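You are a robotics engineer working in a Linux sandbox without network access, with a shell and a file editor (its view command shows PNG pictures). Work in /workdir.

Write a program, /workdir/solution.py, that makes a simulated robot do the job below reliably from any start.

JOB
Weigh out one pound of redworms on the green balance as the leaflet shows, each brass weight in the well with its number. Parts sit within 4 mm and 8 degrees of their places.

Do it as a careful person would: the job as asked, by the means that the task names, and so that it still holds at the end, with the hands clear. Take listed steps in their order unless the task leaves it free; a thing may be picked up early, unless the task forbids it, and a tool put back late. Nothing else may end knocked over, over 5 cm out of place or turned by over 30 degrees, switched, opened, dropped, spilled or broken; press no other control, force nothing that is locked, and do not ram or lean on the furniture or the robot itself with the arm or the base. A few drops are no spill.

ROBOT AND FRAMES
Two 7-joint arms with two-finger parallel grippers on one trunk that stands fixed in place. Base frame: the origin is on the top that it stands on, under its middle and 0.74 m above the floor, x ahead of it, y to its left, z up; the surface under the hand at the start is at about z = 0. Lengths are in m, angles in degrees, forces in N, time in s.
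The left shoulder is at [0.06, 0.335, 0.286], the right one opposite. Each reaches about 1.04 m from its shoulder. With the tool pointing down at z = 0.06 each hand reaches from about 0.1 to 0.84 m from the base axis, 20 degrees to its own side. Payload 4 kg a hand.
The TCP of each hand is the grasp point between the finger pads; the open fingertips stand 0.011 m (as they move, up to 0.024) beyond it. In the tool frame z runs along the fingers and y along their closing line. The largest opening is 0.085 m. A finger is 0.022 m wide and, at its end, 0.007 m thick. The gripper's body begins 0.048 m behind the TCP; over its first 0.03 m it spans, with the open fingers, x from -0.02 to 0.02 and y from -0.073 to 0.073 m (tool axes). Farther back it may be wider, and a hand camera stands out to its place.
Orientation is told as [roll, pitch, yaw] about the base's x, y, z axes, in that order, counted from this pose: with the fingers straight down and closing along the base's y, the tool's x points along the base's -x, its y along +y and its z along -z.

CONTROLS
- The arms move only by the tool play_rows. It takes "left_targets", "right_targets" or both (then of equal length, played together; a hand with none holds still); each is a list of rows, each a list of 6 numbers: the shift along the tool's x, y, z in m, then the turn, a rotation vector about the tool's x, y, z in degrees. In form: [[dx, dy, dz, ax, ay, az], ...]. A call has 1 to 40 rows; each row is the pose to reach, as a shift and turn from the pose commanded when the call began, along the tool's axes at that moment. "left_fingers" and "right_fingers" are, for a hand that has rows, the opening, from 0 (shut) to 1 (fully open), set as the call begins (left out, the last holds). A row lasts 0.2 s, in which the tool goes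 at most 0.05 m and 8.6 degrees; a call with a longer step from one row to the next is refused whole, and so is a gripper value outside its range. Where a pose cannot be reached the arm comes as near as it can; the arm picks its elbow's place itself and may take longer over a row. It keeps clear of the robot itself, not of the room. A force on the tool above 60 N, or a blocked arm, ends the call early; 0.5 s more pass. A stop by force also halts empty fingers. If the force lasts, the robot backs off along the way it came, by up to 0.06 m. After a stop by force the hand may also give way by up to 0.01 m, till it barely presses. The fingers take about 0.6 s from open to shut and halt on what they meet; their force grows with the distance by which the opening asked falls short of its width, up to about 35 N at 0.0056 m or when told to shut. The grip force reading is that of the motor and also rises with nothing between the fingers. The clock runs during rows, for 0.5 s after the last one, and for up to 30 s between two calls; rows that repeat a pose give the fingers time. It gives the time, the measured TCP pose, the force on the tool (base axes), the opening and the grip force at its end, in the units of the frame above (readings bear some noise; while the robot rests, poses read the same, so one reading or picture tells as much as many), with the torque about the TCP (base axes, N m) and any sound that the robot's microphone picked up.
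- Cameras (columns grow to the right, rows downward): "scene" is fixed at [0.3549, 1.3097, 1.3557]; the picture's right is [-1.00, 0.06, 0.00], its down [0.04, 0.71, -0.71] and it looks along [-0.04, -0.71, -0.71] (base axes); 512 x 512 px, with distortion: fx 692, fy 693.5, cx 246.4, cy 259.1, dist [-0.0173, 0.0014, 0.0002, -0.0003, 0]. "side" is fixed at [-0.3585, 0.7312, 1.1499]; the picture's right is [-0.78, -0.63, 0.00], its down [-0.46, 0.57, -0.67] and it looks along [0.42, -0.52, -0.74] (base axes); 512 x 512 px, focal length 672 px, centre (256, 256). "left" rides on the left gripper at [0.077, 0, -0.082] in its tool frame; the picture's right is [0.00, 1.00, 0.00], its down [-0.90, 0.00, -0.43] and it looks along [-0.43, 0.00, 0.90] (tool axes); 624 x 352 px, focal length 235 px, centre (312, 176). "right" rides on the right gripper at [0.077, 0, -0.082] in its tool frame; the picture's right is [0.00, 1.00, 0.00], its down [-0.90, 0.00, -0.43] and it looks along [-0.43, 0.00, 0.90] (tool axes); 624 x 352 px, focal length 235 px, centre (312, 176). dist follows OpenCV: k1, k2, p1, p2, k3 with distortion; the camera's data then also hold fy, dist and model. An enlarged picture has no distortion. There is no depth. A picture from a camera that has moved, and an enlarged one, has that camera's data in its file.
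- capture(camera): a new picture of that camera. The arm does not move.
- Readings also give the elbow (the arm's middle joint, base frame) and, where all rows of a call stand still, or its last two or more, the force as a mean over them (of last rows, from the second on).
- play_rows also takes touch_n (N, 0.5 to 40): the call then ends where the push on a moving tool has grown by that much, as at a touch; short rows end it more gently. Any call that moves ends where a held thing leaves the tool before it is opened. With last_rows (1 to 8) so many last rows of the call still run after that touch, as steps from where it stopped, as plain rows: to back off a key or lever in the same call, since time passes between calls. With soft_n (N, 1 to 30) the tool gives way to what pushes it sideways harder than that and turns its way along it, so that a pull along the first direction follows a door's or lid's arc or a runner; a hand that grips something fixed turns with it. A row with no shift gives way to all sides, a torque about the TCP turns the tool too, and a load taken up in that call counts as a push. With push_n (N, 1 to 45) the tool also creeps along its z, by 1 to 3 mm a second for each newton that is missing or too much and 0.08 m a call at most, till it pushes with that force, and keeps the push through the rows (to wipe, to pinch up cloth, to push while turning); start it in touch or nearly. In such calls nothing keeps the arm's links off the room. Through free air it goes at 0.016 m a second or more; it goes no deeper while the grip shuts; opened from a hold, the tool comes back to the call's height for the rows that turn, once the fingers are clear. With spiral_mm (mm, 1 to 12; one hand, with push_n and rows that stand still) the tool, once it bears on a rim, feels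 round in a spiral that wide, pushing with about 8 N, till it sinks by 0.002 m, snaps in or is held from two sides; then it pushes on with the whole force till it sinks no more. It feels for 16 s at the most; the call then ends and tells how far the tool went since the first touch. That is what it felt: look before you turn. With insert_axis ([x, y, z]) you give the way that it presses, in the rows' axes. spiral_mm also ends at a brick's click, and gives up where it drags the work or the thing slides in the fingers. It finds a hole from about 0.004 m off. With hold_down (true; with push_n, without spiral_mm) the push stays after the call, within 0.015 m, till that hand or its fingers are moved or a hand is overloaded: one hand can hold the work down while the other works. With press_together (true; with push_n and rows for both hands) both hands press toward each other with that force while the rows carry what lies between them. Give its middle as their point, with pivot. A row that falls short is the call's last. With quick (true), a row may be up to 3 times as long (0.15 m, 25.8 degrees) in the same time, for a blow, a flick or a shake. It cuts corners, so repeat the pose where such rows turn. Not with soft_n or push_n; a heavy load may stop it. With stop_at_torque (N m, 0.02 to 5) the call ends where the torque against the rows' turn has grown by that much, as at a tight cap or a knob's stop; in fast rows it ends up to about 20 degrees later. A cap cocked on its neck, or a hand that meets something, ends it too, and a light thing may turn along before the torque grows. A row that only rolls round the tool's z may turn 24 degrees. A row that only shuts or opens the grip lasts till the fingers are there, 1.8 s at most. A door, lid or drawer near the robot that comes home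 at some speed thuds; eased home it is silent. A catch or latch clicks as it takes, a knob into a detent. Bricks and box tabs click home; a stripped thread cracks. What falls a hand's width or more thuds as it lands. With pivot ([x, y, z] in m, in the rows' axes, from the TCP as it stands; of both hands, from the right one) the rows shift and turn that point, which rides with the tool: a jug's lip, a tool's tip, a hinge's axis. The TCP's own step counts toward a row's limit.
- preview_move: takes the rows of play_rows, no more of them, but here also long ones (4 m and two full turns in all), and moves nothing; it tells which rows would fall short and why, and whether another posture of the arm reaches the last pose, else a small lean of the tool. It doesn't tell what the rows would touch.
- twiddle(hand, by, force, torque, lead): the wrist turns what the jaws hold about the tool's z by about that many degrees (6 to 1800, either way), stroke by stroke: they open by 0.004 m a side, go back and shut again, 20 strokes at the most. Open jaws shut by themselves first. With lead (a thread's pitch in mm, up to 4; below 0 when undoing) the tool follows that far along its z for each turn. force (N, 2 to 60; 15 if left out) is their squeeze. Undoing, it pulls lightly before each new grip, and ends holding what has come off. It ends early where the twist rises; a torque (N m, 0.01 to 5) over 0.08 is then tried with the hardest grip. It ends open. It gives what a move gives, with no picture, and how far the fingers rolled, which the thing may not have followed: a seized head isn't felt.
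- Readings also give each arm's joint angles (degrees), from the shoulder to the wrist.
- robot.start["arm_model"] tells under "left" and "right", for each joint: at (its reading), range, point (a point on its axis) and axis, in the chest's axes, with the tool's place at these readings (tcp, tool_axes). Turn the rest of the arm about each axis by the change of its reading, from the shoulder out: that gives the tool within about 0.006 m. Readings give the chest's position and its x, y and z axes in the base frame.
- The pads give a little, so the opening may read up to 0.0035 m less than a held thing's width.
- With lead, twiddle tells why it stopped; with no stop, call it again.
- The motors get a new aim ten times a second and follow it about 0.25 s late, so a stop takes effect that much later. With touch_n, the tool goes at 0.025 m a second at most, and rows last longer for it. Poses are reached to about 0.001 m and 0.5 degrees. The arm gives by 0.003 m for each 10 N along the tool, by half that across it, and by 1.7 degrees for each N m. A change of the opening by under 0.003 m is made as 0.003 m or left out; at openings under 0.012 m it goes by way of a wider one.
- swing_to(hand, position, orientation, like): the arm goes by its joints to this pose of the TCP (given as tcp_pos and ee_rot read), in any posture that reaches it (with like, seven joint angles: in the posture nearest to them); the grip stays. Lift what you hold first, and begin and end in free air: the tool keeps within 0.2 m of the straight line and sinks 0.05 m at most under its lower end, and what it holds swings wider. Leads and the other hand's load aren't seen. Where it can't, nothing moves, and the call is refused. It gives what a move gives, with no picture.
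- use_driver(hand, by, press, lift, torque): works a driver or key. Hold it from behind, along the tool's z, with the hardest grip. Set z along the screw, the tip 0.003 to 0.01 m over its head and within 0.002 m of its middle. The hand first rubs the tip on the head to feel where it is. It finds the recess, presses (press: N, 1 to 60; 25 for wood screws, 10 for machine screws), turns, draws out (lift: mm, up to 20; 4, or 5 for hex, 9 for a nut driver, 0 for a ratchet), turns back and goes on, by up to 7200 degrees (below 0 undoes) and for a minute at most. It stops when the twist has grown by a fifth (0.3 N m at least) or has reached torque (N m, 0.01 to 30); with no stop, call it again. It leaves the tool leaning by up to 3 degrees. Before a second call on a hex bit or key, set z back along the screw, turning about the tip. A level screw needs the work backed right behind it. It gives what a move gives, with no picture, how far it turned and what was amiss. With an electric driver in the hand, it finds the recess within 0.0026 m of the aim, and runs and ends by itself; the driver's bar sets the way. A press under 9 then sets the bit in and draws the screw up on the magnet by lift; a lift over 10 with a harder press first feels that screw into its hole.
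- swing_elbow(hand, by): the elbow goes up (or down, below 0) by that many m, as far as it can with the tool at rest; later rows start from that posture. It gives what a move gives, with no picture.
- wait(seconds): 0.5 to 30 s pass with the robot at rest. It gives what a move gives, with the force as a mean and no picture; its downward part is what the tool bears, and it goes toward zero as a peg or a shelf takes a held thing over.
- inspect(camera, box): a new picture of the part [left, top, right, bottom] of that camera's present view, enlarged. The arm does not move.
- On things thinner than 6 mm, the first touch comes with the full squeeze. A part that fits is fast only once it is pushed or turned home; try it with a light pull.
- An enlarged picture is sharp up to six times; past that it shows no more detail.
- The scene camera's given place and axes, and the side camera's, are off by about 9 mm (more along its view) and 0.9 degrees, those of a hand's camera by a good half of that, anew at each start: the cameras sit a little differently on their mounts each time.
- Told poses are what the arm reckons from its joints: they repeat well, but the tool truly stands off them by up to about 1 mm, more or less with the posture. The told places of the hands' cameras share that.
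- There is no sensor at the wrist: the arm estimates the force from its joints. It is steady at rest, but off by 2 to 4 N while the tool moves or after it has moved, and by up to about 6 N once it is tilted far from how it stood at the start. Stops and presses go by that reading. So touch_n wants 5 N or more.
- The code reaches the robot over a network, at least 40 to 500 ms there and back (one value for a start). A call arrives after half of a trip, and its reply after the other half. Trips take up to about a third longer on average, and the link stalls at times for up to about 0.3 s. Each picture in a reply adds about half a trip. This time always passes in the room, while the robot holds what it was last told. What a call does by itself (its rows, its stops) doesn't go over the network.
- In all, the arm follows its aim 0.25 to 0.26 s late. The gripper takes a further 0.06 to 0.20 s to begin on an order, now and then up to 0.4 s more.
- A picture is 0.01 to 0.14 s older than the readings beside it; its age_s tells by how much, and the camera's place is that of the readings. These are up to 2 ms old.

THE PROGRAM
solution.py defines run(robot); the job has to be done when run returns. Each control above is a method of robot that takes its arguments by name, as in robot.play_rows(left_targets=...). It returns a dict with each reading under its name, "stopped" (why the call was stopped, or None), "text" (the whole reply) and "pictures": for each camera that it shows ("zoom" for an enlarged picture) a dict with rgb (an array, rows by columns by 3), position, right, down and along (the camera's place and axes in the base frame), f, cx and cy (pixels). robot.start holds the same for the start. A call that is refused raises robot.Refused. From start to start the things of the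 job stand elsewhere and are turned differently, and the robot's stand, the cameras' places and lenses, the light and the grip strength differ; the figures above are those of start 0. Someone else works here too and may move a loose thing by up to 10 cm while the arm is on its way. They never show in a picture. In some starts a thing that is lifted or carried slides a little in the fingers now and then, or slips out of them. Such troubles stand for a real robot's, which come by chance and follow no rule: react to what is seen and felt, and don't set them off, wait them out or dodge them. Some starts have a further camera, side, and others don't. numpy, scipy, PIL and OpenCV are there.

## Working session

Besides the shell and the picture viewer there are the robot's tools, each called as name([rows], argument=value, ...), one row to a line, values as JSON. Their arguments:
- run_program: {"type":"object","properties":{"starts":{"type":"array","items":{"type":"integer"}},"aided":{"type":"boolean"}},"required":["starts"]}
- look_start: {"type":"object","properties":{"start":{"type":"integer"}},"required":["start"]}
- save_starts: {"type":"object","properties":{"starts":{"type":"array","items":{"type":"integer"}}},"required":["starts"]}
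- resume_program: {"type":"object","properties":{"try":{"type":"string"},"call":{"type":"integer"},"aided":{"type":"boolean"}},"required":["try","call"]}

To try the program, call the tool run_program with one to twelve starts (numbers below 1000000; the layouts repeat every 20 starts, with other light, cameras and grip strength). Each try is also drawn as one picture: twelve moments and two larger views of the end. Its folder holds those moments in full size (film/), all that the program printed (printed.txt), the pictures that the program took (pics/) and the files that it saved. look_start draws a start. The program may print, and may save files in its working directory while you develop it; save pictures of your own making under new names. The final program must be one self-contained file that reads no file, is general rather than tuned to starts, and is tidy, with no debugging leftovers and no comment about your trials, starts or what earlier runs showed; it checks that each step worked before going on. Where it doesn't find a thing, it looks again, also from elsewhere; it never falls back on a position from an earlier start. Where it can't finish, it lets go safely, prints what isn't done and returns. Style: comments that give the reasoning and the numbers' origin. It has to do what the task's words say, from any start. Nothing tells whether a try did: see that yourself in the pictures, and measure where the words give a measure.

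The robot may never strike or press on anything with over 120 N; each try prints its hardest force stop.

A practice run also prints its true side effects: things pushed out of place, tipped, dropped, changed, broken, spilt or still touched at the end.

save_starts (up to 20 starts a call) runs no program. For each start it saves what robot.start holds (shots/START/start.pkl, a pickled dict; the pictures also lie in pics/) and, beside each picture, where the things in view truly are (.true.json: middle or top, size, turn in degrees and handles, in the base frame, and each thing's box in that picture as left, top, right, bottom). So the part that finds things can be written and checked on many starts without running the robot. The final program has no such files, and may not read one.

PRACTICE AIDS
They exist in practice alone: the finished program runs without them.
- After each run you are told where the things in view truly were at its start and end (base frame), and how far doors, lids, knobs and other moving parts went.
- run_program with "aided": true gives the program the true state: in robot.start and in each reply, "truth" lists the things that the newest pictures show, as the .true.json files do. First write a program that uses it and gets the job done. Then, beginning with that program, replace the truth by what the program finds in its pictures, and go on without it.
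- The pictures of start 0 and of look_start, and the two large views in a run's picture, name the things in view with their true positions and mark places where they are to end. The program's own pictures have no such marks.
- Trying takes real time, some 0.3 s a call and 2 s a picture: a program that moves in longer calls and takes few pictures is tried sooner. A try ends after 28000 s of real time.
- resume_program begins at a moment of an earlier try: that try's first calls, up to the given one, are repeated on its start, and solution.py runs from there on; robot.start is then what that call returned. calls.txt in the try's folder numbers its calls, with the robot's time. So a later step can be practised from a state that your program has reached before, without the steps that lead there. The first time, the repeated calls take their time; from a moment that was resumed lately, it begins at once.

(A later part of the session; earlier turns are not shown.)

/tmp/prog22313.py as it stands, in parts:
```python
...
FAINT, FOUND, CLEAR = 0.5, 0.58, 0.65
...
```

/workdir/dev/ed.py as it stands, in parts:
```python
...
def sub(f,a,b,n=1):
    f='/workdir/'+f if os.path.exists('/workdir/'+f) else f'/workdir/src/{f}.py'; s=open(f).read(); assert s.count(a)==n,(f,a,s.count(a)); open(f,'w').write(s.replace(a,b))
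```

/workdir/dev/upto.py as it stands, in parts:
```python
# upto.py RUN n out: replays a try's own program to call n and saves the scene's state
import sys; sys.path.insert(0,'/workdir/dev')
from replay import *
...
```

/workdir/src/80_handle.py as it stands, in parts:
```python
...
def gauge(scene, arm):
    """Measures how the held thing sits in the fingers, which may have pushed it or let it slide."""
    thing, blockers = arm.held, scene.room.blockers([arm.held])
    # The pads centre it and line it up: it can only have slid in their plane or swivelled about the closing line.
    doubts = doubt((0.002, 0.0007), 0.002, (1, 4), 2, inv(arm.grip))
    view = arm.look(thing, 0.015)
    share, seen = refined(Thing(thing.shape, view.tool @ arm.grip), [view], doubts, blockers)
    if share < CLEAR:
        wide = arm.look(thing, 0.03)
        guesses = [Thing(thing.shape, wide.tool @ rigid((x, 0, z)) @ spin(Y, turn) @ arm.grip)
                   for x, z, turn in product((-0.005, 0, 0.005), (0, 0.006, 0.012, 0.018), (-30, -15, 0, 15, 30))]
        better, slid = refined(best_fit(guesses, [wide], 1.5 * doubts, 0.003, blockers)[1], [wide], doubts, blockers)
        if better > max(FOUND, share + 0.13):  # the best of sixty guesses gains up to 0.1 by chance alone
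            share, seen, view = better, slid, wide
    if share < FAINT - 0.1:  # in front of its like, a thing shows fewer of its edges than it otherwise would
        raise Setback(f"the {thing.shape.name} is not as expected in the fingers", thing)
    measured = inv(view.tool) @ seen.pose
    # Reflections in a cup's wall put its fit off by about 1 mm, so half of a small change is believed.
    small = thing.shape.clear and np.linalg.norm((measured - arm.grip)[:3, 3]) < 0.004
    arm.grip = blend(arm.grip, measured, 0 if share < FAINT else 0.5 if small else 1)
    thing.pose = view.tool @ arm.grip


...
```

```bash
cd /workdir; cat dev/ed.py; python3 - <<'EOF'
import sys; sys.path.insert(0,'/workdir/dev')
from ed import sub
sub('80_handle',"""        if better > max(FOUND, share + 0.13):  # the best of sixty guesses gains up to 0.1 by chance alone
""","""        # The best of sixty guesses gains up to 0.1 by chance alone, and more among the many edges of worms.
        if better > max(FOUND, share + (0.22 if thing.shape.clear else 0.13)):
""")
EOF
sed -n 8,30p src/80_handle.py; cat src/10_geometry.py src/20_shapes.py
```

```text
import os
def sub(f,a,b,n=1):
    f='/workdir/'+f if os.path.exists('/workdir/'+f) else f'/workdir/src/{f}.py'; s=open(f).read(); assert s.count(a)==n,(f,a,s.count(a)); open(f,'w').write(s.replace(a,b))
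def gauge(scene, arm):
    """Measures how the held thing sits in the fingers, which may have pushed it or let it slide."""
    thing, blockers = arm.held, scene.room.blockers([arm.held])
    # The pads centre it and line it up: it can only have slid in their plane or swivelled about the closing line.
    doubts = doubt((0.002, 0.0007), 0.002, (1, 4), 2, inv(arm.grip))
    view = arm.look(thing, 0.015)
    share, seen = refined(Thing(thing.shape, view.tool @ arm.grip), [view], doubts, blockers)
    if share < CLEAR:
        wide = arm.look(thing, 0.03)
        guesses = [Thing(thing.shape, wide.tool @ rigid((x, 0, z)) @ spin(Y, turn) @ arm.grip)
                   for x, z, turn in product((-0.005, 0, 0.005), (0, 0.006, 0.012, 0.018), (-30, -15, 0, 15, 30))]
        better, slid = refined(best_fit(guesses, [wide], 1.5 * doubts, 0.003, blockers)[1], [wide], doubts, blockers)
        # The best of sixty guesses gains up to 0.1 by chance alone, and more among the many edges of worms.
        if better > max(FOUND, share + (0.22 if thing.shape.clear else 0.13)):
            share, seen, view = better, slid, wide
    if share < FAINT - 0.1:  # in front of its like, a thing shows fewer of its edges than it otherwise would
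        raise Setback(f"the {thing.shape.name} is not as expected in the fingers", thing)
    measured = inv(view.tool) @ seen.pose
    # Reflections in a cup's wall put its fit off by about 1 mm, so half of a small change is believed.
    small = thing.shape.clear and np.linalg.norm((measured - arm.grip)[:3, 3]) < 0.004
    arm.grip = blend(arm.grip, measured, 0 if share < FAINT else 0.5 if small else 1)
    thing.pose = view.tool @ arm.grip

# ----------------------------------------------------------------------------
# Rigid motions and convex solids
# ----------------------------------------------------------------------------
X, Y, Z = np.eye(3)


def rigid(shift=(0, 0, 0), turn=(0, 0, 0)):
    """Pose from a shift and a rotation vector in radians."""
    pose = np.eye(4)
    pose[:3, :3] = cv2.Rodrigues(np.asarray(turn, float))[0]
    pose[:3, 3] = shift
    return pose


def spin(axis, degrees):
    return rigid(turn=np.asarray(axis) * np.radians(degrees))


def carry(pose, points):
    """Points given in a pose's frame, told in the frame that holds the pose."""
    return np.asarray(points) @ pose[:3, :3].T + pose[:3, 3]


def twist(pose):
    """The reverse of rigid(), as one vector of six."""
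    return np.r_[pose[:3, 3], Rotation.from_matrix(pose[:3, :3]).as_rotvec()]


def unit(v):
    return v / np.maximum(np.linalg.norm(v, axis=-1, keepdims=True), 1e-12)


def angle(a, b):
    return np.degrees(np.arccos(np.clip(unit(a) @ unit(b), -1, 1)))


def tilt(pose):
    return angle(pose[:3, 2], Z)


def heading(pose):
    return np.degrees(np.arctan2(pose[1, 0], pose[0, 0]))


def aligned(a, b):
    """The least turn that takes direction a to direction b."""
    axis = np.cross(a, b)
    if np.linalg.norm(axis) < 1e-9:
        axis = np.cross(a, X if abs(a[0]) < 0.9 else Y)
    return spin(unit(axis), angle(a, b))


def turned_about(pose, point, turn):
    return rigid(point) @ turn @ rigid(-np.asarray(point)) @ pose


def shifted(poses, back=0.0, up=0.0):
    """Tool poses drawn back along their own z and raised."""
    out = np.array(poses)
    out[..., :3, 3] += up * Z - back * out[..., :3, 2]
    return out


def blend(a, b, share):
    step = twist(inv(a) @ b) * share
    return a @ rigid(step[:3], step[3:])


# A convex solid is an array of planes (nx, ny, nz, d), inside where all n.p < d.
def box(x, y, z):
    return np.array([[-1, 0, 0, -x[0]], [1, 0, 0, x[1]], [0, -1, 0, -y[0]],
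                     [0, 1, 0, y[1]], [0, 0, -1, -z[0]], [0, 0, 1, z[1]]], float)


def cone(z0, r0, z1, r1, x=0.0, y=0.0, sides=20):
    a = np.arange(sides) * 2 * np.pi / sides
    n = unit(np.c_[np.cos(a), np.sin(a), np.full(sides, (r0 - r1) / (z1 - z0))])
    on = np.c_[x + r0 * np.cos(a), y + r0 * np.sin(a), np.full(sides, z0)]
    planes = np.r_[np.c_[n, (n * on).sum(1)], [[0, 0, -1, -z0], [0, 0, 1, z1]]]
    # A flat cone has a sharp rim, beside which distance() would err far low; an upright wall blunts it.
    wide = max(r0, r1)
    return np.r_[planes, cone(z0, wide, z1, wide, x, y, sides)] if 2 * abs(r0 - r1) > z1 - z0 else planes


def placed(solid, pose):
    n = solid[:, :3] @ pose[:3, :3].T
    return np.c_[n, solid[:, 3] + n @ pose[:3, 3]]


def distance(solid, points):
    """How far points lie outside a solid. It errs low at corners, the safe side."""
    return (points @ solid[:, :3].T - solid[:, 3]).max(-1)


def hidden(solids, eye, points, slack=0.0005):
    """Which points the solids, shrunk by slack, hide from the eye."""
    out = np.zeros(len(points), bool)
    if len(points) == 0:
        return out
    middle = points.mean(0)
    rays, radius = (points - eye).T, np.linalg.norm(points - middle, axis=1).max()
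    for solid in solids:
        room = solid[:, 3] - slack - solid[:, :3] @ eye
        if np.maximum(room, room - solid[:, :3] @ (middle - eye) + radius).min() < 0:
            continue  # the eye and all the points lie outside one and the same face
        rate = solid[:, :3] @ rays + 1e-15
        t = room[:, None] / rate
        out |= np.where(rate < 0, t, 0).max(0, initial=0) < np.where(rate < 0, 1, t).min(0, initial=1)
    return out


# ----------------------------------------------------------------------------
# The things of the job. Each frame has its origin in the middle of the foot,
# z up. Sizes are the parts' own, measured in enlarged pictures.
# ----------------------------------------------------------------------------
def line(a, b, step):
    """Points along an edge, each with its direction: rows of six."""
    a, b = np.array(a, float), np.array(b, float)
    n = max(1, round(np.linalg.norm(b - a) / step))
    return np.c_[a + (np.arange(n)[:, None] + 0.5) / n * (b - a), np.tile(unit(b - a), (n, 1))]


def loop(corners, step):
    return np.concatenate([line(a, b, step) for a, b in zip(corners, np.roll(corners, 1, 0))])


def oblong(hx, hy, z, step, x=0.0):
    return loop([(x - hx, -hy, z), (x + hx, -hy, z), (x + hx, hy, z), (x - hx, hy, z)], step)


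def ring(r, z, step, x=0.0, y=0.0):
    a = np.linspace(0, 2 * np.pi, max(8, round(2 * np.pi * r / step)), endpoint=False)
    return np.c_[x + r * np.cos(a), y + r * np.sin(a), z + 0 * a, -np.sin(a), np.cos(a), 0 * a]


def flanks(eye, z0, r0, z1, r1, step):
    """The two lines along which the eye grazes a cone."""
    r = r0 + (r1 - r0) * (eye[2] - z0) / (z1 - z0)
    half = np.arccos(np.clip(r / max(np.hypot(*eye[:2]), 1e-9), -1, 1))
    return np.concatenate([
        line((r0 * np.cos(a), r0 * np.sin(a), z0), (r1 * np.cos(a), r1 * np.sin(a), z1), step)
        for a in np.arctan2(eye[1], eye[0]) + np.array([-half, half])])


class Shape:
    """solids: what it fills. shell: points on its outside. edges(eye): what a picture shows.

    grips: the round stretches that fingers can take, as (z from, z to, diameter).
    face: the plane, as a pose, whose edges are searched for in the first pictures.
    gaudy: those of its solids that could be taken for brass or worms.
    turns: the turns about z, in degrees, after which it is the same thing in the same place.
    sure: a fit that finds this share of the edges needs no second try.
    """
    round = clear = level = False
    grips = gaudy = ()
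    turns, sure = (0,), 0.78

    def finish(self, shell):
        self.shell = np.concatenate(shell)[:, :3]
        self.middle = (self.shell.min(0) + self.shell.max(0)) / 2
        self.radius = np.linalg.norm(self.shell - self.middle, axis=1).max()
        self.foot = self.shell[self.shell[:, 2] == 0]

    def edges(self, eye):
        return self.creases


class Round(Shape):
    """A solid of revolution: a stack of cones (z0, r0, z1, r1)."""
    round, turns = True, range(0, 360, 15)

    def __init__(self, name, colour, stack, rings, grips, step, coloured=None):
        self.name, self.colour, self.stack, self.grips, self.step = name, colour, stack, grips, step
        self.solids = self.gaudy = [cone(*part, sides=24) for part in stack]
        self.creases = np.concatenate([ring(r, z, step) for z, r in rings])
        self.coloured = [np.array([ring(r0, z0, r0 / 3), ring(r1, z1, r1 / 3)])[..., :3]
                         for z0, r0, z1, r1 in coloured or stack]
        self.finish([ring(r0 + (r1 - r0) * t, z0 + (z1 - z0) * t, r0 / 2)
                     for z0, r0, z1, r1 in stack for t in np.linspace(0, 1, 2 + int((z1 - z0) / 0.012))])

    def edges(self, eye):
        return np.concatenate([self.creases] + [flanks(eye, *part, self.step) for part in self.stack])


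def weight(ounces, r, h):
    """A body of radius r and height h under the neck and knob that all weights share."""
    neck, knob, bevel, top = 0.0047, 0.00793, 0.001, h + 0.018
    stack = [(0, r - bevel, bevel, r), (bevel, r, h, r), (h, r, h + 0.003, neck), (h + 0.003, neck, h + 0.009, neck),
             (h + 0.009, knob, top - bevel, knob), (top - bevel, knob, top, knob - bevel)]
    rings = [(0, r - bevel), (bevel, r), (h, r), (h + 0.009, knob), (top - bevel, knob), (top, knob - bevel)]
    return Round(f"{ounces} oz weight", "brass", stack, rings,
                 [(bevel, h, 2 * r), (h + 0.009, top - bevel, 2 * knob)], 0.001)


EIGHT, FOUR, TWO = weight(8, 0.01746, 0.0248), weight(4, 0.01389, 0.0177), weight(2, 0.01087, 0.0114)
WEIGHTS = (EIGHT, FOUR, TWO)


class Cup(Round):
    """An open cup with a clear wall, full of worms."""
    clear = True
    FOOT, RIM, HEIGHT = 0.0236, 0.0278, 0.0672

    def __init__(self):
        super().__init__("cup of redworms", "red", [(0, self.FOOT, self.HEIGHT, self.RIM)],
                         [(0, self.FOOT), (self.HEIGHT, self.RIM)], [(0.015, 0.064, 0.055), (0.002, 0.028, 0.051)],
                         0.002, coloured=[(0.002, 0.022, 0.061, 0.025)])

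    def facing(self, eye, points):
        """How squarely the eye sees the wall's outside at these points; below 0 it is turned away."""
        outward = np.c_[unit(points[:, :2]), np.full(len(points), (self.FOOT - self.RIM) / self.HEIGHT)]
        return (unit(eye - points) * outward).sum(1)

    def edges(self, eye):
        """Within the outline only the near rim shows, and only where the wall is seen aslant and looks milky."""
        z, facing = self.creases[:, 2], self.facing(eye, self.creases[:, :3])
        unseen = np.where(z > 0, (eye[2] > z) & (facing > 0.75), (eye[2] < z) & (facing > 0))
        return np.r_[self.creases[~unseen], flanks(eye, *self.stack[0], self.step)]

    def near_rim(self, eye, points):
        return (points[:, 2] == self.HEIGHT) & (eye[2] > self.HEIGHT) & (self.facing(eye, points) > 0.1)


CUP = Cup()


class Tray(Shape):
    """A square slab with four wells, a post to lift it by and a foot that fits its pan."""
    HALF, UNDER, FLOOR, TOP, PITCH = 0.064, 0.012, 0.016, 0.024, 0.032
    POST = (TOP, 0.007, 0.062, 0.007)
    grips = [(TOP, 0.062, 0.014)]

    def __init__(self, name, colour, foot, wells, turns):
        self.name, self.colour, self.tint, self.turns = name, colour, colour, turns
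        self.face = rigid(self.TOP * Z)
        self.wells = [(i * self.PITCH, j * self.PITCH, r) for i, j, r in wells]
        side = (-self.HALF, self.HALF)
        self.solids = [box(side, side, (self.UNDER, self.TOP)), cone(*self.POST),
                       box((-foot[0], foot[0]), (-foot[1], foot[1]), (0, self.UNDER))]
        self.creases = np.concatenate(
            [oblong(self.HALF, self.HALF, self.TOP, 0.003), oblong(self.HALF, self.HALF, self.UNDER, 0.006),
             ring(0.0065, 0.0617, 0.003)] + [ring(r, self.TOP, 0.003, x, y) for x, y, r in self.wells])
        self.finish([oblong(self.HALF, self.HALF, z, 0.012) for z in (self.UNDER, self.TOP)]
                    + [oblong(*foot, 0, 0.015), ring(0.007, 0.062, 0.01)])

    def edges(self, eye):
        return np.concatenate([self.creases, flanks(eye, *self.POST, 0.004)])

    def seat(self, x, y):
        return rigid((x, y, self.FLOOR))


# Seen from the dial's face, as in the leaflet: 8 oz back left, 4 oz back right, 2 oz in front.
PLATE = Tray("black weight plate", "black", (0.0517, 0.0397),
             [(-1, 1, 0.01875), (1, 1, 0.01525), (-1, -1, 0.0123), (1, -1, 0.0123)], (0,))
HOLDER = Tray("white cup holder", "white", (0.0457, 0.0457),
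              [(-1, 1, 0.0257), (1, 1, 0.0257), (-1, -1, 0.0257), (1, -1, 0.0257)], (0, 90, 180, 270))


class Balance(Shape):
    """x runs from the left pan to the right one; the dial faces -y. lean is the right pan's rise."""
    name, colour, tint, level = "green balance", "green", "white", True
    sure = 1  # a pan's rim shows as three lines side by side, and a fit that is one line off finds most of them
    ARM, FLOOR, RIM, UNDER, WALL = 0.085, 0.077, 0.0853, 0.073, 0.0031
    TRAVEL = 0.003  # the beam stops at 2 degrees
    LOWEST = 0.0733  # a tray's foot in a pan that is down on its stop
    PANS = {-1: (0.0532, 0.0412), 1: (0.0472, 0.0472)}  # inner half sizes

    def __init__(self, lean=0.0):
        self.lean, self.face = lean, rigid(self.RIM * Z)
        self.solids = [box((-0.135, 0.135), (-0.052, 0.052), (0, 0.013)),
                       box((-0.11, 0.11), (-0.028, 0.028), (0.013, 0.035)),
                       box((-0.02, 0.02), (-0.028, 0.028), (0.035, 0.058)),
                       box((-0.005, 0.005), (0.005, 0.015), (0.058, 0.107)),
                       box((-0.017, 0.017), (0.0098, 0.0142), (0.107, 0.138))]
        # The dial, the gold lettering and the brass pin at each end of the pivot.
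        self.gaudy = [self.solids[-1], box((-0.04, 0.04), (-0.03, -0.027), (0.013, 0.035))]
        self.gaudy += [box((-0.005, 0.005), y, (0.041, 0.051)) for y in ((-0.035, -0.027), (0.027, 0.035))]
        creases = [oblong(0.1348, 0.0518, 0.0125, 0.008), oblong(0.1342, 0.0512, 0, 0.012),
                   oblong(0.017, 0.0022, 0.138, 0.004) + [0, 0.012, 0, 0, 0, 0]]
        for side, (ix, iy) in self.PANS.items():
            x, up, ox, oy = side * self.ARM, side * lean, ix + self.WALL, iy + self.WALL
            tall = (self.UNDER + up, self.RIM + up)
            self.solids += [box((x - ox, x + ox), (-oy, oy), (tall[0], self.FLOOR + up))]
            self.solids += [box((x - ox, x + ox), y, tall) for y in ((-oy, -iy), (iy, oy))]
            self.solids += [box(s, (-oy, oy), tall) for s in ((x - ox, x - ix), (x + ix, x + ox))]
            creases += [oblong(ix, iy, self.RIM + up, 0.005, x), oblong(ix, iy, self.FLOOR + up, 0.005, x),
                        oblong(ox, oy, self.RIM + up, 0.005, x), oblong(ox, oy, self.UNDER + up, 0.005, x)]
        self.creases = np.concatenate(creases)
        self.finish([self.creases[::5]])

    def seat(self, x, y):
        return rigid((x, y, self.FLOOR + np.sign(x) * self.lean))


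class Board(Shape):
    name, colour, tint = "board", "wood", "wood"
    HALF, THICK = (0.17, 0.1425), 0.009

    def __init__(self):
        hx, hy = self.HALF
        self.face = rigid(self.THICK * Z)
        self.solids = [box((-hx, hx), (-hy, hy), (0, self.THICK))]
        self.creases = oblong(hx, hy, self.THICK, 0.008)
        self.finish([self.creases[::4]])


class Leaflet(Shape):
    """A card that leans back on its stand. Its frame lies as the base's; it faces -x."""
    name, colour, tint = "leaflet", "white", "white"
    FOOT, HEAD, HALF = np.array([-0.0965, 0, 0]), np.array([0.055, 0, 0.265]), 0.21

    def __init__(self):
        front = unit(np.cross(self.HEAD - self.FOOT, Y))
        self.face = rigid((self.FOOT + self.HEAD) / 2) @ aligned(Z, front)
        self.solids = [np.r_[box((-0.0965, 0.0965), (-self.HALF, self.HALF), (0, 0.265)),
                             [np.r_[front, front @ self.FOOT]]]]
        self.gaudy, wide = self.solids, self.HALF * Y
        self.creases = loop([self.FOOT - wide, self.FOOT + wide, self.HEAD + wide, self.HEAD - wide], 0.008)
        self.finish([self.creases[::4], oblong(0.0965, self.HALF, 0, 0.05)])


class Floor(Shape):
    """What shows past the bench's left end and near edge, in the leaflet's frame. Parts of it are yellowish."""
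    name = "floor"

    def __init__(self):
        far, below = (-3, 3), (-0.1, -0.04)
        self.solids = self.gaudy = [box(far, (0.7, 3), below), box((-3, -0.7), far, below)]
        self.finish([oblong(3, 3, -0.1, 1)])


BOARD, LEAFLET, FLOOR = Board(), Leaflet(), Floor()
BALANCE, *TIPPED = [Balance(lean * Balance.TRAVEL) for lean in (0, -1, 1)]


class Thing:
    """A shape at a pose in the base frame, and the place in which it sits, if any."""

    def __init__(self, shape, pose, place=None):
        self.shape, self.pose, self.place = shape, pose, place

    @property
    def middle(self):
        return carry(self.pose, self.shape.middle)

    @property
    def shell(self):
        return carry(self.pose, self.shape.shell)

    @property
    def solids(self):
        return [placed(solid, self.pose) for solid in self.shape.solids]
```

```bash
cd /workdir; cat src/30_camera.py src/40_kinematics.py src/45_room.py
```

```text
# ----------------------------------------------------------------------------
# Pictures
# ----------------------------------------------------------------------------
def camera_pose(picture):
    pose = rigid(picture["position"])
    pose[:3, :3] = Rotation.from_matrix(np.c_[picture["right"], picture["down"], picture["along"]]).as_matrix()
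    return pose


def ramp(value, low, high):
    return np.clip((value - low) / (high - low), 0, 1)


def sample(image, uv):
    """The image's values at pixel places; zero outside it."""
    flat = np.asarray(uv, np.float32).reshape(-1, 2)
    padded = np.resize(flat, (len(flat) // 1000 + 1, 1000, 2))  # remap wants a map of modest sides
    values = cv2.remap(image, padded, None, cv2.INTER_LINEAR).reshape(-1, *image.shape[2:])
    return values[:len(flat)].reshape(*np.shape(uv)[:-1], *image.shape[2:])


def chroma(rgb):
    """log(red / green), log(green / blue) and the green level. The 4 keeps grain in the dark down."""
    r, g, b = cv2.split(cv2.GaussianBlur(rgb, (0, 0), 0.7) + 4)
    return np.log(r / g), np.log(g / b), g


def remembered(method):
    """Keeps a method's results in its object, so that they are freed along with that."""
    def lookup(self, *arguments):
        if (method, arguments) not in self.results:
            self.results[method, arguments] = method(self, *arguments)
        return self.results[method, arguments]
    return lookup


class Camera:
    """A hand's camera: where it is said to sit on the tool, how far that is off, and its colour cast."""
    # The mounts are off by "a good half" of 9 mm and 0.9 degrees, more along the view.
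    DOUBT = np.r_[0.004, 0.004, 0.009, np.radians([0.4, 0.4, 0.4])]

    def __init__(self, start, hand):
        picture = start["pictures"][hand]
        self.told = inv(tool_pose(start, hand)) @ camera_pose(picture)
        self.f, self.centre = picture["f"], np.array([picture["cx"], picture["cy"]])
        self.size = np.array(picture["rgb"].shape[1::-1])
        self.error = np.eye(4)
        self.cast = (0.0, 0.0)

    @property
    def mount(self):
        return self.told @ self.error

    def balance_white(self, views):
        """The bench is grey and fills more of the pictures than anything else does."""
        u, v, g = (np.concatenate([c[::3, ::3].ravel() for c in channel])
                   for channel in zip(*(chroma(view.rgb) for view in views)))
        pale = (g > 70) & (g < 215) & (u + v < 0.45)
        count, us, vs = np.histogram2d(u[pale], v[pale], 70, [[-0.3, 0.4], [-0.3, 0.4]])
        i, j = np.unravel_index(cv2.GaussianBlur(count, (0, 0), 1.5).argmax(), count.shape)
        self.cast = (float(us[i]) + 0.005, float(vs[j]) + 0.005)


class View:
    """A picture with the pose from which it was taken."""
    # The tool stands off its told pose by up to 1 mm, differently in each posture.
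    DOUBT = np.r_[0.0004, 0.0004, 0.0004, np.radians([0.07, 0.07, 0.07])]

    def __init__(self, camera, picture, width):
        self.camera, self.rgb = camera, picture["rgb"].astype(np.float32)
        self.f, self.centre = picture["f"], np.array([picture["cx"], picture["cy"]]) - 0.5
        self.size = np.array(self.rgb.shape[1::-1])
        self.told, self.error = camera_pose(picture), np.eye(4)
        self.tool = self.told @ inv(camera.told)
        self.fingers = [placed(solid, self.tool) for solid in finger_solids(width)]
        self.results = {}

    @property
    def pose(self):
        return self.told @ self.camera.error @ self.error

    @property
    def eye(self):
        return self.pose[:3, 3]

    def project(self, points):
        """Pixel places. What lies behind the camera lands far outside the picture."""
        seen = carry(inv(self.pose), points)
        return np.clip(seen[..., :2] / np.maximum(seen[..., 2:], 1e-4) * self.f + self.centre, -2e4, 2e4)

    def inside(self, uv, margin=0):
        return ((uv >= margin) & (uv <= self.size - 1 - margin)).all(-1)

    def scale(self, point):
        """Pixels to the metre at that point."""
        return self.f / max(carry(inv(self.pose), point)[2], 0.02)

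    @remembered
    def colour(self, name):
        """How much each pixel looks like that stuff, from 0 to 1.

        Against the grey bench, in (u, v) of chroma(): the boards lie at (0.14, 0.23), brass
        from (0, 0.4) to (0.5, 2), worms from (0.4, 0) to (1.2, 0.5), the balance at (-0.4, 0.25).
        """
        u, v, g = chroma(self.rgb)
        u, v = u - self.camera.cast[0], v - self.camera.cast[1]
        if name == "brass":
            return ramp(v - u, 0.25, 0.45) * ramp(u + (g / 400) ** 2, 0.04, 0.12)
        if name == "red":
            return ramp(u - v, 0.12, 0.3) * ramp(u, 0.15, 0.3) * ramp(g * np.exp(u), 20, 35)
        if name == "green":
            return ramp(-u, 0.15, 0.3) * ramp(-u - v, -0.2, -0.05)
        wood = ramp(u + v, 0.15, 0.25) * ramp(-np.abs(v - u - 0.12), -0.3, -0.2) * ramp(g, 40, 70)
        if name == "wood":
            return wood
        # Black and white are told by their level against the pale surfaces round about.
        pale = ramp(g, 50, 80) * ramp(-np.abs(v - u), -0.3, -0.2)
        small = cv2.resize(np.dstack([g * pale, pale]), None, fx=0.125, fy=0.125, interpolation=cv2.INTER_AREA)
        small = cv2.GaussianBlur(small, (0, 0), 8)
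        level = g / cv2.resize(small[..., 0] / (small[..., 1] + 1e-6) + 1, tuple(self.size))
        grey = ramp(-np.hypot(u, v), -0.3, -0.18)
        return grey * ramp(-level, -0.7, -0.5) if name == "black" else grey * (1 - wood) * ramp(level, 0.95, 1.15)

    @remembered
    def outline(self, shape, pose, gaudy):
        """The pixels that a shape covers (None: the fingers), with 2 mm to spare. pose comes as bytes, to be cached."""
        step = 4
        j, i = np.meshgrid(*(np.arange(step / 2 - 0.5, n, step) for n in self.size))
        rays = unit(np.dstack([(np.dstack([j, i]) - self.centre) / self.f, np.ones(i.shape)])) @ self.pose[:3, :3].T
        mask, solids = np.ones(i.shape, bool), self.fingers
        if shape:
            pose = np.frombuffer(pose).reshape(4, 4)
            mask = np.linalg.norm(np.cross(rays, carry(pose, shape.middle) - self.eye), axis=2) < shape.radius + 0.01
            solids = [placed(solid, pose) for solid in (shape.gaudy if gaudy else shape.solids)]
        mask[mask] = hidden(solids, self.eye, self.eye + 2 * rays[mask], -0.002)
        return mask

    def free(self, known, gaudy=True):
        """1 where the picture shows neither the fingers nor a known thing (or its gaudy parts), else 0."""
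        masks = [self.outline(None, None, False)] + [self.outline(t.shape, t.pose.tobytes(), gaudy) for t in known]
        return cv2.resize(1 - np.any(masks, 0).astype(np.float32), tuple(self.size))


# ----------------------------------------------------------------------------
# Kinematics, from robot.start["arm_model"]
# ----------------------------------------------------------------------------
HANDS = ("left", "right")
# The tool's axes at orientation [0, 0, 0]: fingers down, closing along y.
FINGERS_DOWN = np.diag([-1.0, 1.0, -1.0, 1.0])


def tool_pose(reply, hand):
    pose = np.eye(4)
    pose[:3, :3] = Rotation.from_euler("xyz", reply[hand + "_ee_rot"], degrees=True).as_matrix()
    pose[:3, 3] = reply[hand + "_tcp_pos"]
    return pose @ FINGERS_DOWN


def rotations(axis, radians):
    """Rotation matrices about one axis for an array of angles."""
    k = np.cross(np.eye(3), axis)
    radians = radians[:, None, None]
    return np.eye(3) + np.sin(radians) * k + (1 - np.cos(radians)) * (k @ k)


class Chain:
    """One arm. Postures are rows of seven angles in degrees."""

    def __init__(self, start, hand):
        model = start["arm_model"][hand]
        chest = rigid(start["chest position"])
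        chest[:3, :3] = np.array(start["chest axes"]).T
        self.at = np.array(model["at"])
        self.range = np.array(model["range"])
        self.points = carry(chest, model["point"])
        self.axes = unit(np.array(model["axis"]) @ chest[:3, :3].T)
        self.tool = rigid(carry(chest, model["tcp"]))
        self.tool[:3, :3] = Rotation.from_matrix(
            chest[:3, :3] @ np.array(model["tool_axes"]).T).as_matrix()
        # With all joints at zero the arm stands straight up, its axes along
        # z, y, z, y, z, y, z: that gives the lengths and signs for solve().
        tool, points, axes = (a[0] for a in self.forward(np.zeros((1, 7))))
        self.signs = np.sign(axes.sum(1))
        self.straight = tool[:3, :3]
        self.shoulder = np.r_[points[0, :2], points[1, 2]]
        self.upper, self.fore = points[3, 2] - points[1, 2], points[5, 2] - points[3, 2]
        self.hand = tool[2, 3] - points[5, 2]

    def forward(self, q):
        """For each posture: the tool's pose, and each joint's point and axis."""
        n = len(q)
        r, p = np.tile(np.eye(3), (n, 1, 1)), np.zeros((n, 3))
        points, axes = np.empty((n, 7, 3)), np.empty((n, 7, 3))
        for j in range(7):
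            points[:, j], axes[:, j] = r @ self.points[j] + p, r @ self.axes[j]
            r = r @ rotations(self.axes[j], np.radians(q[:, j] - self.at[j]))
            p = points[:, j] - r @ self.points[j]
        tool = np.tile(np.eye(4), (n, 1, 1))
        tool[:, :3, :3], tool[:, :3, 3] = r @ self.tool[:3, :3], r @ self.tool[:3, 3] + p
        return tool, points, axes

    def pose(self, q):
        return self.forward(np.array([q], float))[0][0]

    def follow(self, q, poses, steps=4):
        """The postures nearest to q that reach the poses, and which of them do."""
        q = np.array(q, float)
        for step in range(steps + 1):
            tool, points, axes = self.forward(q)
            off = poses[:, :3, :3] @ tool[:, :3, :3].transpose(0, 2, 1)
            miss = np.c_[poses[:, :3, 3] - tool[:, :3, 3],
                         0.3 * Rotation.from_matrix(off).as_rotvec()]
            if step == steps:
                return q, np.linalg.norm(miss, axis=1) < 0.001
            jac = np.concatenate([np.cross(axes, tool[:, None, :3, 3] - points), 0.3 * axes], 2)
            gram = jac.transpose(0, 2, 1) @ jac + 1e-5 * np.eye(6)
            q += np.degrees(np.clip(jac @ np.linalg.solve(gram, miss[..., None]), -0.3, 0.3)[..., 0])

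    def slack(self, q):
        """Degrees left to the nearest joint limit."""
        return np.minimum(q - self.range[:, 0], self.range[:, 1] - q).min(-1)

    def solve(self, poses, swivels=(0, -25, 25, -50, 50)):
        """Postures for the poses, and the index of the pose that each one reaches.

        The third joint is set to each swivel (0 keeps the elbow up); shoulder,
        elbow and wrist then follow as for ball joints, and follow() takes up
        the centimetre by which the real links are set off sideways.
        """
        index = np.repeat(np.arange(len(poses)), len(swivels))
        poses = poses[index]
        t3 = np.radians(np.tile(swivels, len(poses) // len(swivels)))
        w = poses[:, :3, 3] - self.hand * poses[:, :3, 2] - self.shoulder
        cos4 = ((w ** 2).sum(1) - self.upper ** 2 - self.fore ** 2) / (2 * self.upper * self.fore)
        t4 = np.arccos(np.clip(cos4, -1, 1))
        bent = self.fore * np.sin(t4)
        out = np.sqrt(np.maximum((w[:, :2] ** 2).sum(1) - (bent * np.sin(t3)) ** 2, 0))
        t1 = np.arctan2(w[:, 1], w[:, 0]) - np.arctan2(bent * np.sin(t3), out)
        t2 = np.arctan2(out, w[:, 2]) - np.arctan2(bent * np.cos(t3), self.upper + self.fore * np.cos(t4))
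        arm = rotations(Z, t1) @ rotations(Y, t2) @ rotations(Z, t3) @ rotations(Y, t4)
        m = arm.transpose(0, 2, 1) @ poses[:, :3, :3] @ self.straight.T
        # Of the wrist's two solutions, the one that stays clear of the fifth joint's limits.
        side = np.where(m[:, 0, 2] > -0.7 * np.hypot(m[:, 0, 2], m[:, 1, 2]), 1, -1)
        t5 = np.arctan2(side * m[:, 1, 2], side * m[:, 0, 2])
        t6 = side * np.arccos(np.clip(m[:, 2, 2], -1, 1))
        t7 = np.arctan2(side * m[:, 2, 1], -side * m[:, 2, 0])
        q = (np.degrees(np.c_[t1, t2, t3, t4, t5, t6, t7]) * self.signs + 180) % 360 - 180
        near = (np.abs(cos4) < 1) & (self.slack(q) > -5)
        if not near.any():
            return np.zeros((0, 7)), np.zeros(0, int)
        q, reached = self.follow(q[near], poses[near], 3)
        good = reached & (self.slack(q) > 0)
        return q[good], index[near][good]


# ----------------------------------------------------------------------------
# Clearance: the arm and hand as balls, everything else as convex solids
# ----------------------------------------------------------------------------
FULL_OPENING = 0.085
PAD_HALF, PAD_LENGTH, PAD_THICK = 0.011, 0.0375, 0.0075
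AMPLE = 0.03  # more clearance than this counts for no more


def fingertip(width):
    """How far the tips stand beyond the TCP: they ride on links 57.5 mm long."""
    return np.sqrt(0.0575 ** 2 - (width / 2 - 0.0057) ** 2) - 0.033


def knuckles(width):
    """(y, z) of a finger's inner and outer pin, and of the pins that their links hang from."""
    a, tip = width / 2, fingertip(width)
    return np.array([[a + 0.008, tip - 0.0445], [a + 0.026, tip - 0.051],
                     [0.013, -0.0775], [0.062, -0.062 - 0.3 * width]])


@lru_cache(maxsize=None)
def hand_balls(width):
    """Rows of (x, y, z, radius) in the tool frame that cover the hand at this opening."""
    a, tip = width / 2, fingertip(width)
    inner, outer, inner_top, outer_top = knuckles(width)
    r = PAD_THICK / 2
    finger = [(x, a + 0.0105, tip - 0.011 - 0.006 * k, 0.0035) for x in (-0.004, 0.004) for k in range(6)]
    finger += [(x, a + r, tip - r - 0.005 * k, r)
               for x in np.linspace(r - PAD_HALF, PAD_HALF - r, 4) for k in range(7)]
    finger += [(x, y, tip, 0) for x in (-PAD_HALF, 0, PAD_HALF) for y in (a, a + PAD_THICK)]
    finger += [(x, *p, 0.007) for x in (-0.008, 0.008) for p in np.linspace(inner, outer, 3)]
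    finger += [(x, *p, 0.007) for x in (-0.013, 0.013) for p in np.linspace(inner, inner_top, 6)[1:]]
    finger += [(x, *p, 0.009) for x in (-0.011, 0.011) for p in np.linspace(outer, outer_top, 4)[1:]]
    finger += [(0, 0.01, -0.063, 0.016), (0, 0.028, -0.085, 0.018), (0.052, 0.03, -0.15, 0.028)]
    # The body, the camera with its bracket, and the small box opposite.
    body = [(0, 0, z, 0.048) for z in (-0.138, -0.175, -0.215, -0.255)]
    body += [(0.082, 0, -0.099, 0.026), (0.05, 0, -0.115, 0.018), (0.052, 0, -0.15, 0.028),
             (-0.04, 0, -0.094, 0.023)]
    finger = np.array(finger)
    return np.r_[finger, finger * [1, -1, 1, 1], body]


def finger_solids(width):
    """What of the fingers stands in their own camera's view, in the tool frame."""
    a, tip = width / 2, fingertip(width)
    spans = [(PAD_HALF, a, a + PAD_THICK, tip - PAD_LENGTH, tip),
             (0.008, a + PAD_THICK, a + 0.014, tip - 0.04, tip - 0.006),
             (0.016, a + 0.001, a + 0.034, -0.06, tip - 0.037), (0.02, 0, 0.073, -0.09, -0.046)]
    return [box((-hx, hx), sorted((s * y0, s * y1)), (z0, z1))
            for hx, y0, y1, z0, z1 in spans for s in (-1, 1)]


def link_balls(points):
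    """Balls along the upper arm and forearm, for each posture's joint points."""
    shoulder, elbow, wrist = points[:, 1, None], points[:, 3, None], points[:, 5, None]
    t = np.linspace(0.2, 1, 5)[None, :, None]
    centres = np.concatenate([shoulder + t * (elbow - shoulder), elbow + t * (wrist - elbow)], 1)
    return centres, np.array([0.06, 0.055, 0.055, 0.06, 0.075, 0.06, 0.05, 0.05, 0.055, 0.065])


def spread(poses, balls):
    """The balls' centres at each of the poses."""
    return balls[:, :3] @ poses[:, :3, :3].transpose(0, 2, 1) + poses[:, None, :3, 3]


class Room:
    """All that the arms must not run into."""
    # The bench is 1.4 m wide and stands in a corner, under a shelf, with the leaflet at its
    # back, in the middle. These bounds are counted from the leaflet, with 2 cm to spare.
    RIGHT_WALL, LEFT_END, BACK_WALL, SHELF_FRONT, SHELF_UNDER = -0.68, 0.68, 0.09, -0.16, 0.68
    COLUMN, SELF_MARGIN = 0.046, 0.010  # an arm's foot, and how far the robot keeps off itself

    def __init__(self, shoulders):
        self.things = []
        # Hands travel above this height, so that a thing that is not where it is believed to be
        # comes to no harm: first above the balance's dial, once that is found above the cups.
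        self.travel = 0.14
        self.columns = [cone(0, self.COLUMN, s[2], self.COLUMN, s[0], s[1]) for s in shoulders]
        self.shoulders = np.array(shoulders)
        # The camera mast between the arms: foot, clamp, and a pole that leans back.
        pole = placed(cone(0, 0.025, 0.9, 0.025, sides=8), rigid(0.1 * Z) @ spin(Y, -14))
        self.mast = [cone(0, 0.048, 0.08, 0.048), box((-0.12, 0.078), (-0.032, 0.032), (0.06, 0.115)), pole]

    def set_bounds(self, x, y_min, y_max):
        """x: that of the leaflet."""
        self.x_max, self.span, far = x + self.BACK_WALL, (y_min, y_max), (-2, 2)
        self.walls = [box((self.x_max, 2), far, far), box(far, (-2, y_min), far), box(far, (y_max, 2), (-2, 0.3)),
                      box((x + self.SHELF_FRONT, 2), far, (self.SHELF_UNDER, 2))]

    def assume_bounds(self, rightmost):
        """Until the leaflet is seen, only the space close round the arms counts as free."""
        self.set_bounds(0.62, min(-0.46, rightmost), 0.75)
        self.walls += [placed(LEAFLET.solids[0], rigid((0.61, y, 0))) for y in (-0.2, 0.1, 0.4)]

    def learn_bounds(self, leaflet):
        x, y = leaflet.pose[:2, 3]
        self.set_bounds(x, y + self.RIGHT_WALL, y + self.LEFT_END)

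    def gap(self, centres, radii, skip=(), columns=True, floor=0.0):
        """The least clearance of each row of balls."""
        gaps = np.minimum(centres[..., 2] - radii - floor, AMPLE)
        # Each row's bounding ball spares the test against what is far off.
        middles = centres.mean(1)
        reach = (np.linalg.norm(centres - middles[:, None], axis=2) + radii).max(1) + AMPLE
        solids = [(solid, 0) for solid in self.walls + self.mast]
        solids += [(solid, self.SELF_MARGIN) for solid in self.columns if columns]
        for solid, margin in solids:
            rows = np.flatnonzero(distance(solid, middles) < reach + margin)
            gaps[rows] = np.minimum(gaps[rows], distance(solid, centres[rows]) - radii - margin)
        for thing in self.things:
            if thing in skip:
                continue
            rows = np.flatnonzero(np.linalg.norm(middles - thing.middle, axis=1) < reach + thing.shape.radius)
            i, j = np.nonzero(np.linalg.norm(centres[rows] - thing.middle, axis=2)
                              < thing.shape.radius + radii + AMPLE)
            i = rows[i]
            for solid in thing.solids if len(i) else ():
                gaps[i, j] = np.minimum(gaps[i, j], distance(solid, centres[i, j]) - radii[j])
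        return gaps.min(1)

    def blockers(self, skip=()):
        """The solids that can hide a thing from a camera."""
        return self.columns + self.mast + [s for t in self.things if t not in skip for s in t.solids]
```

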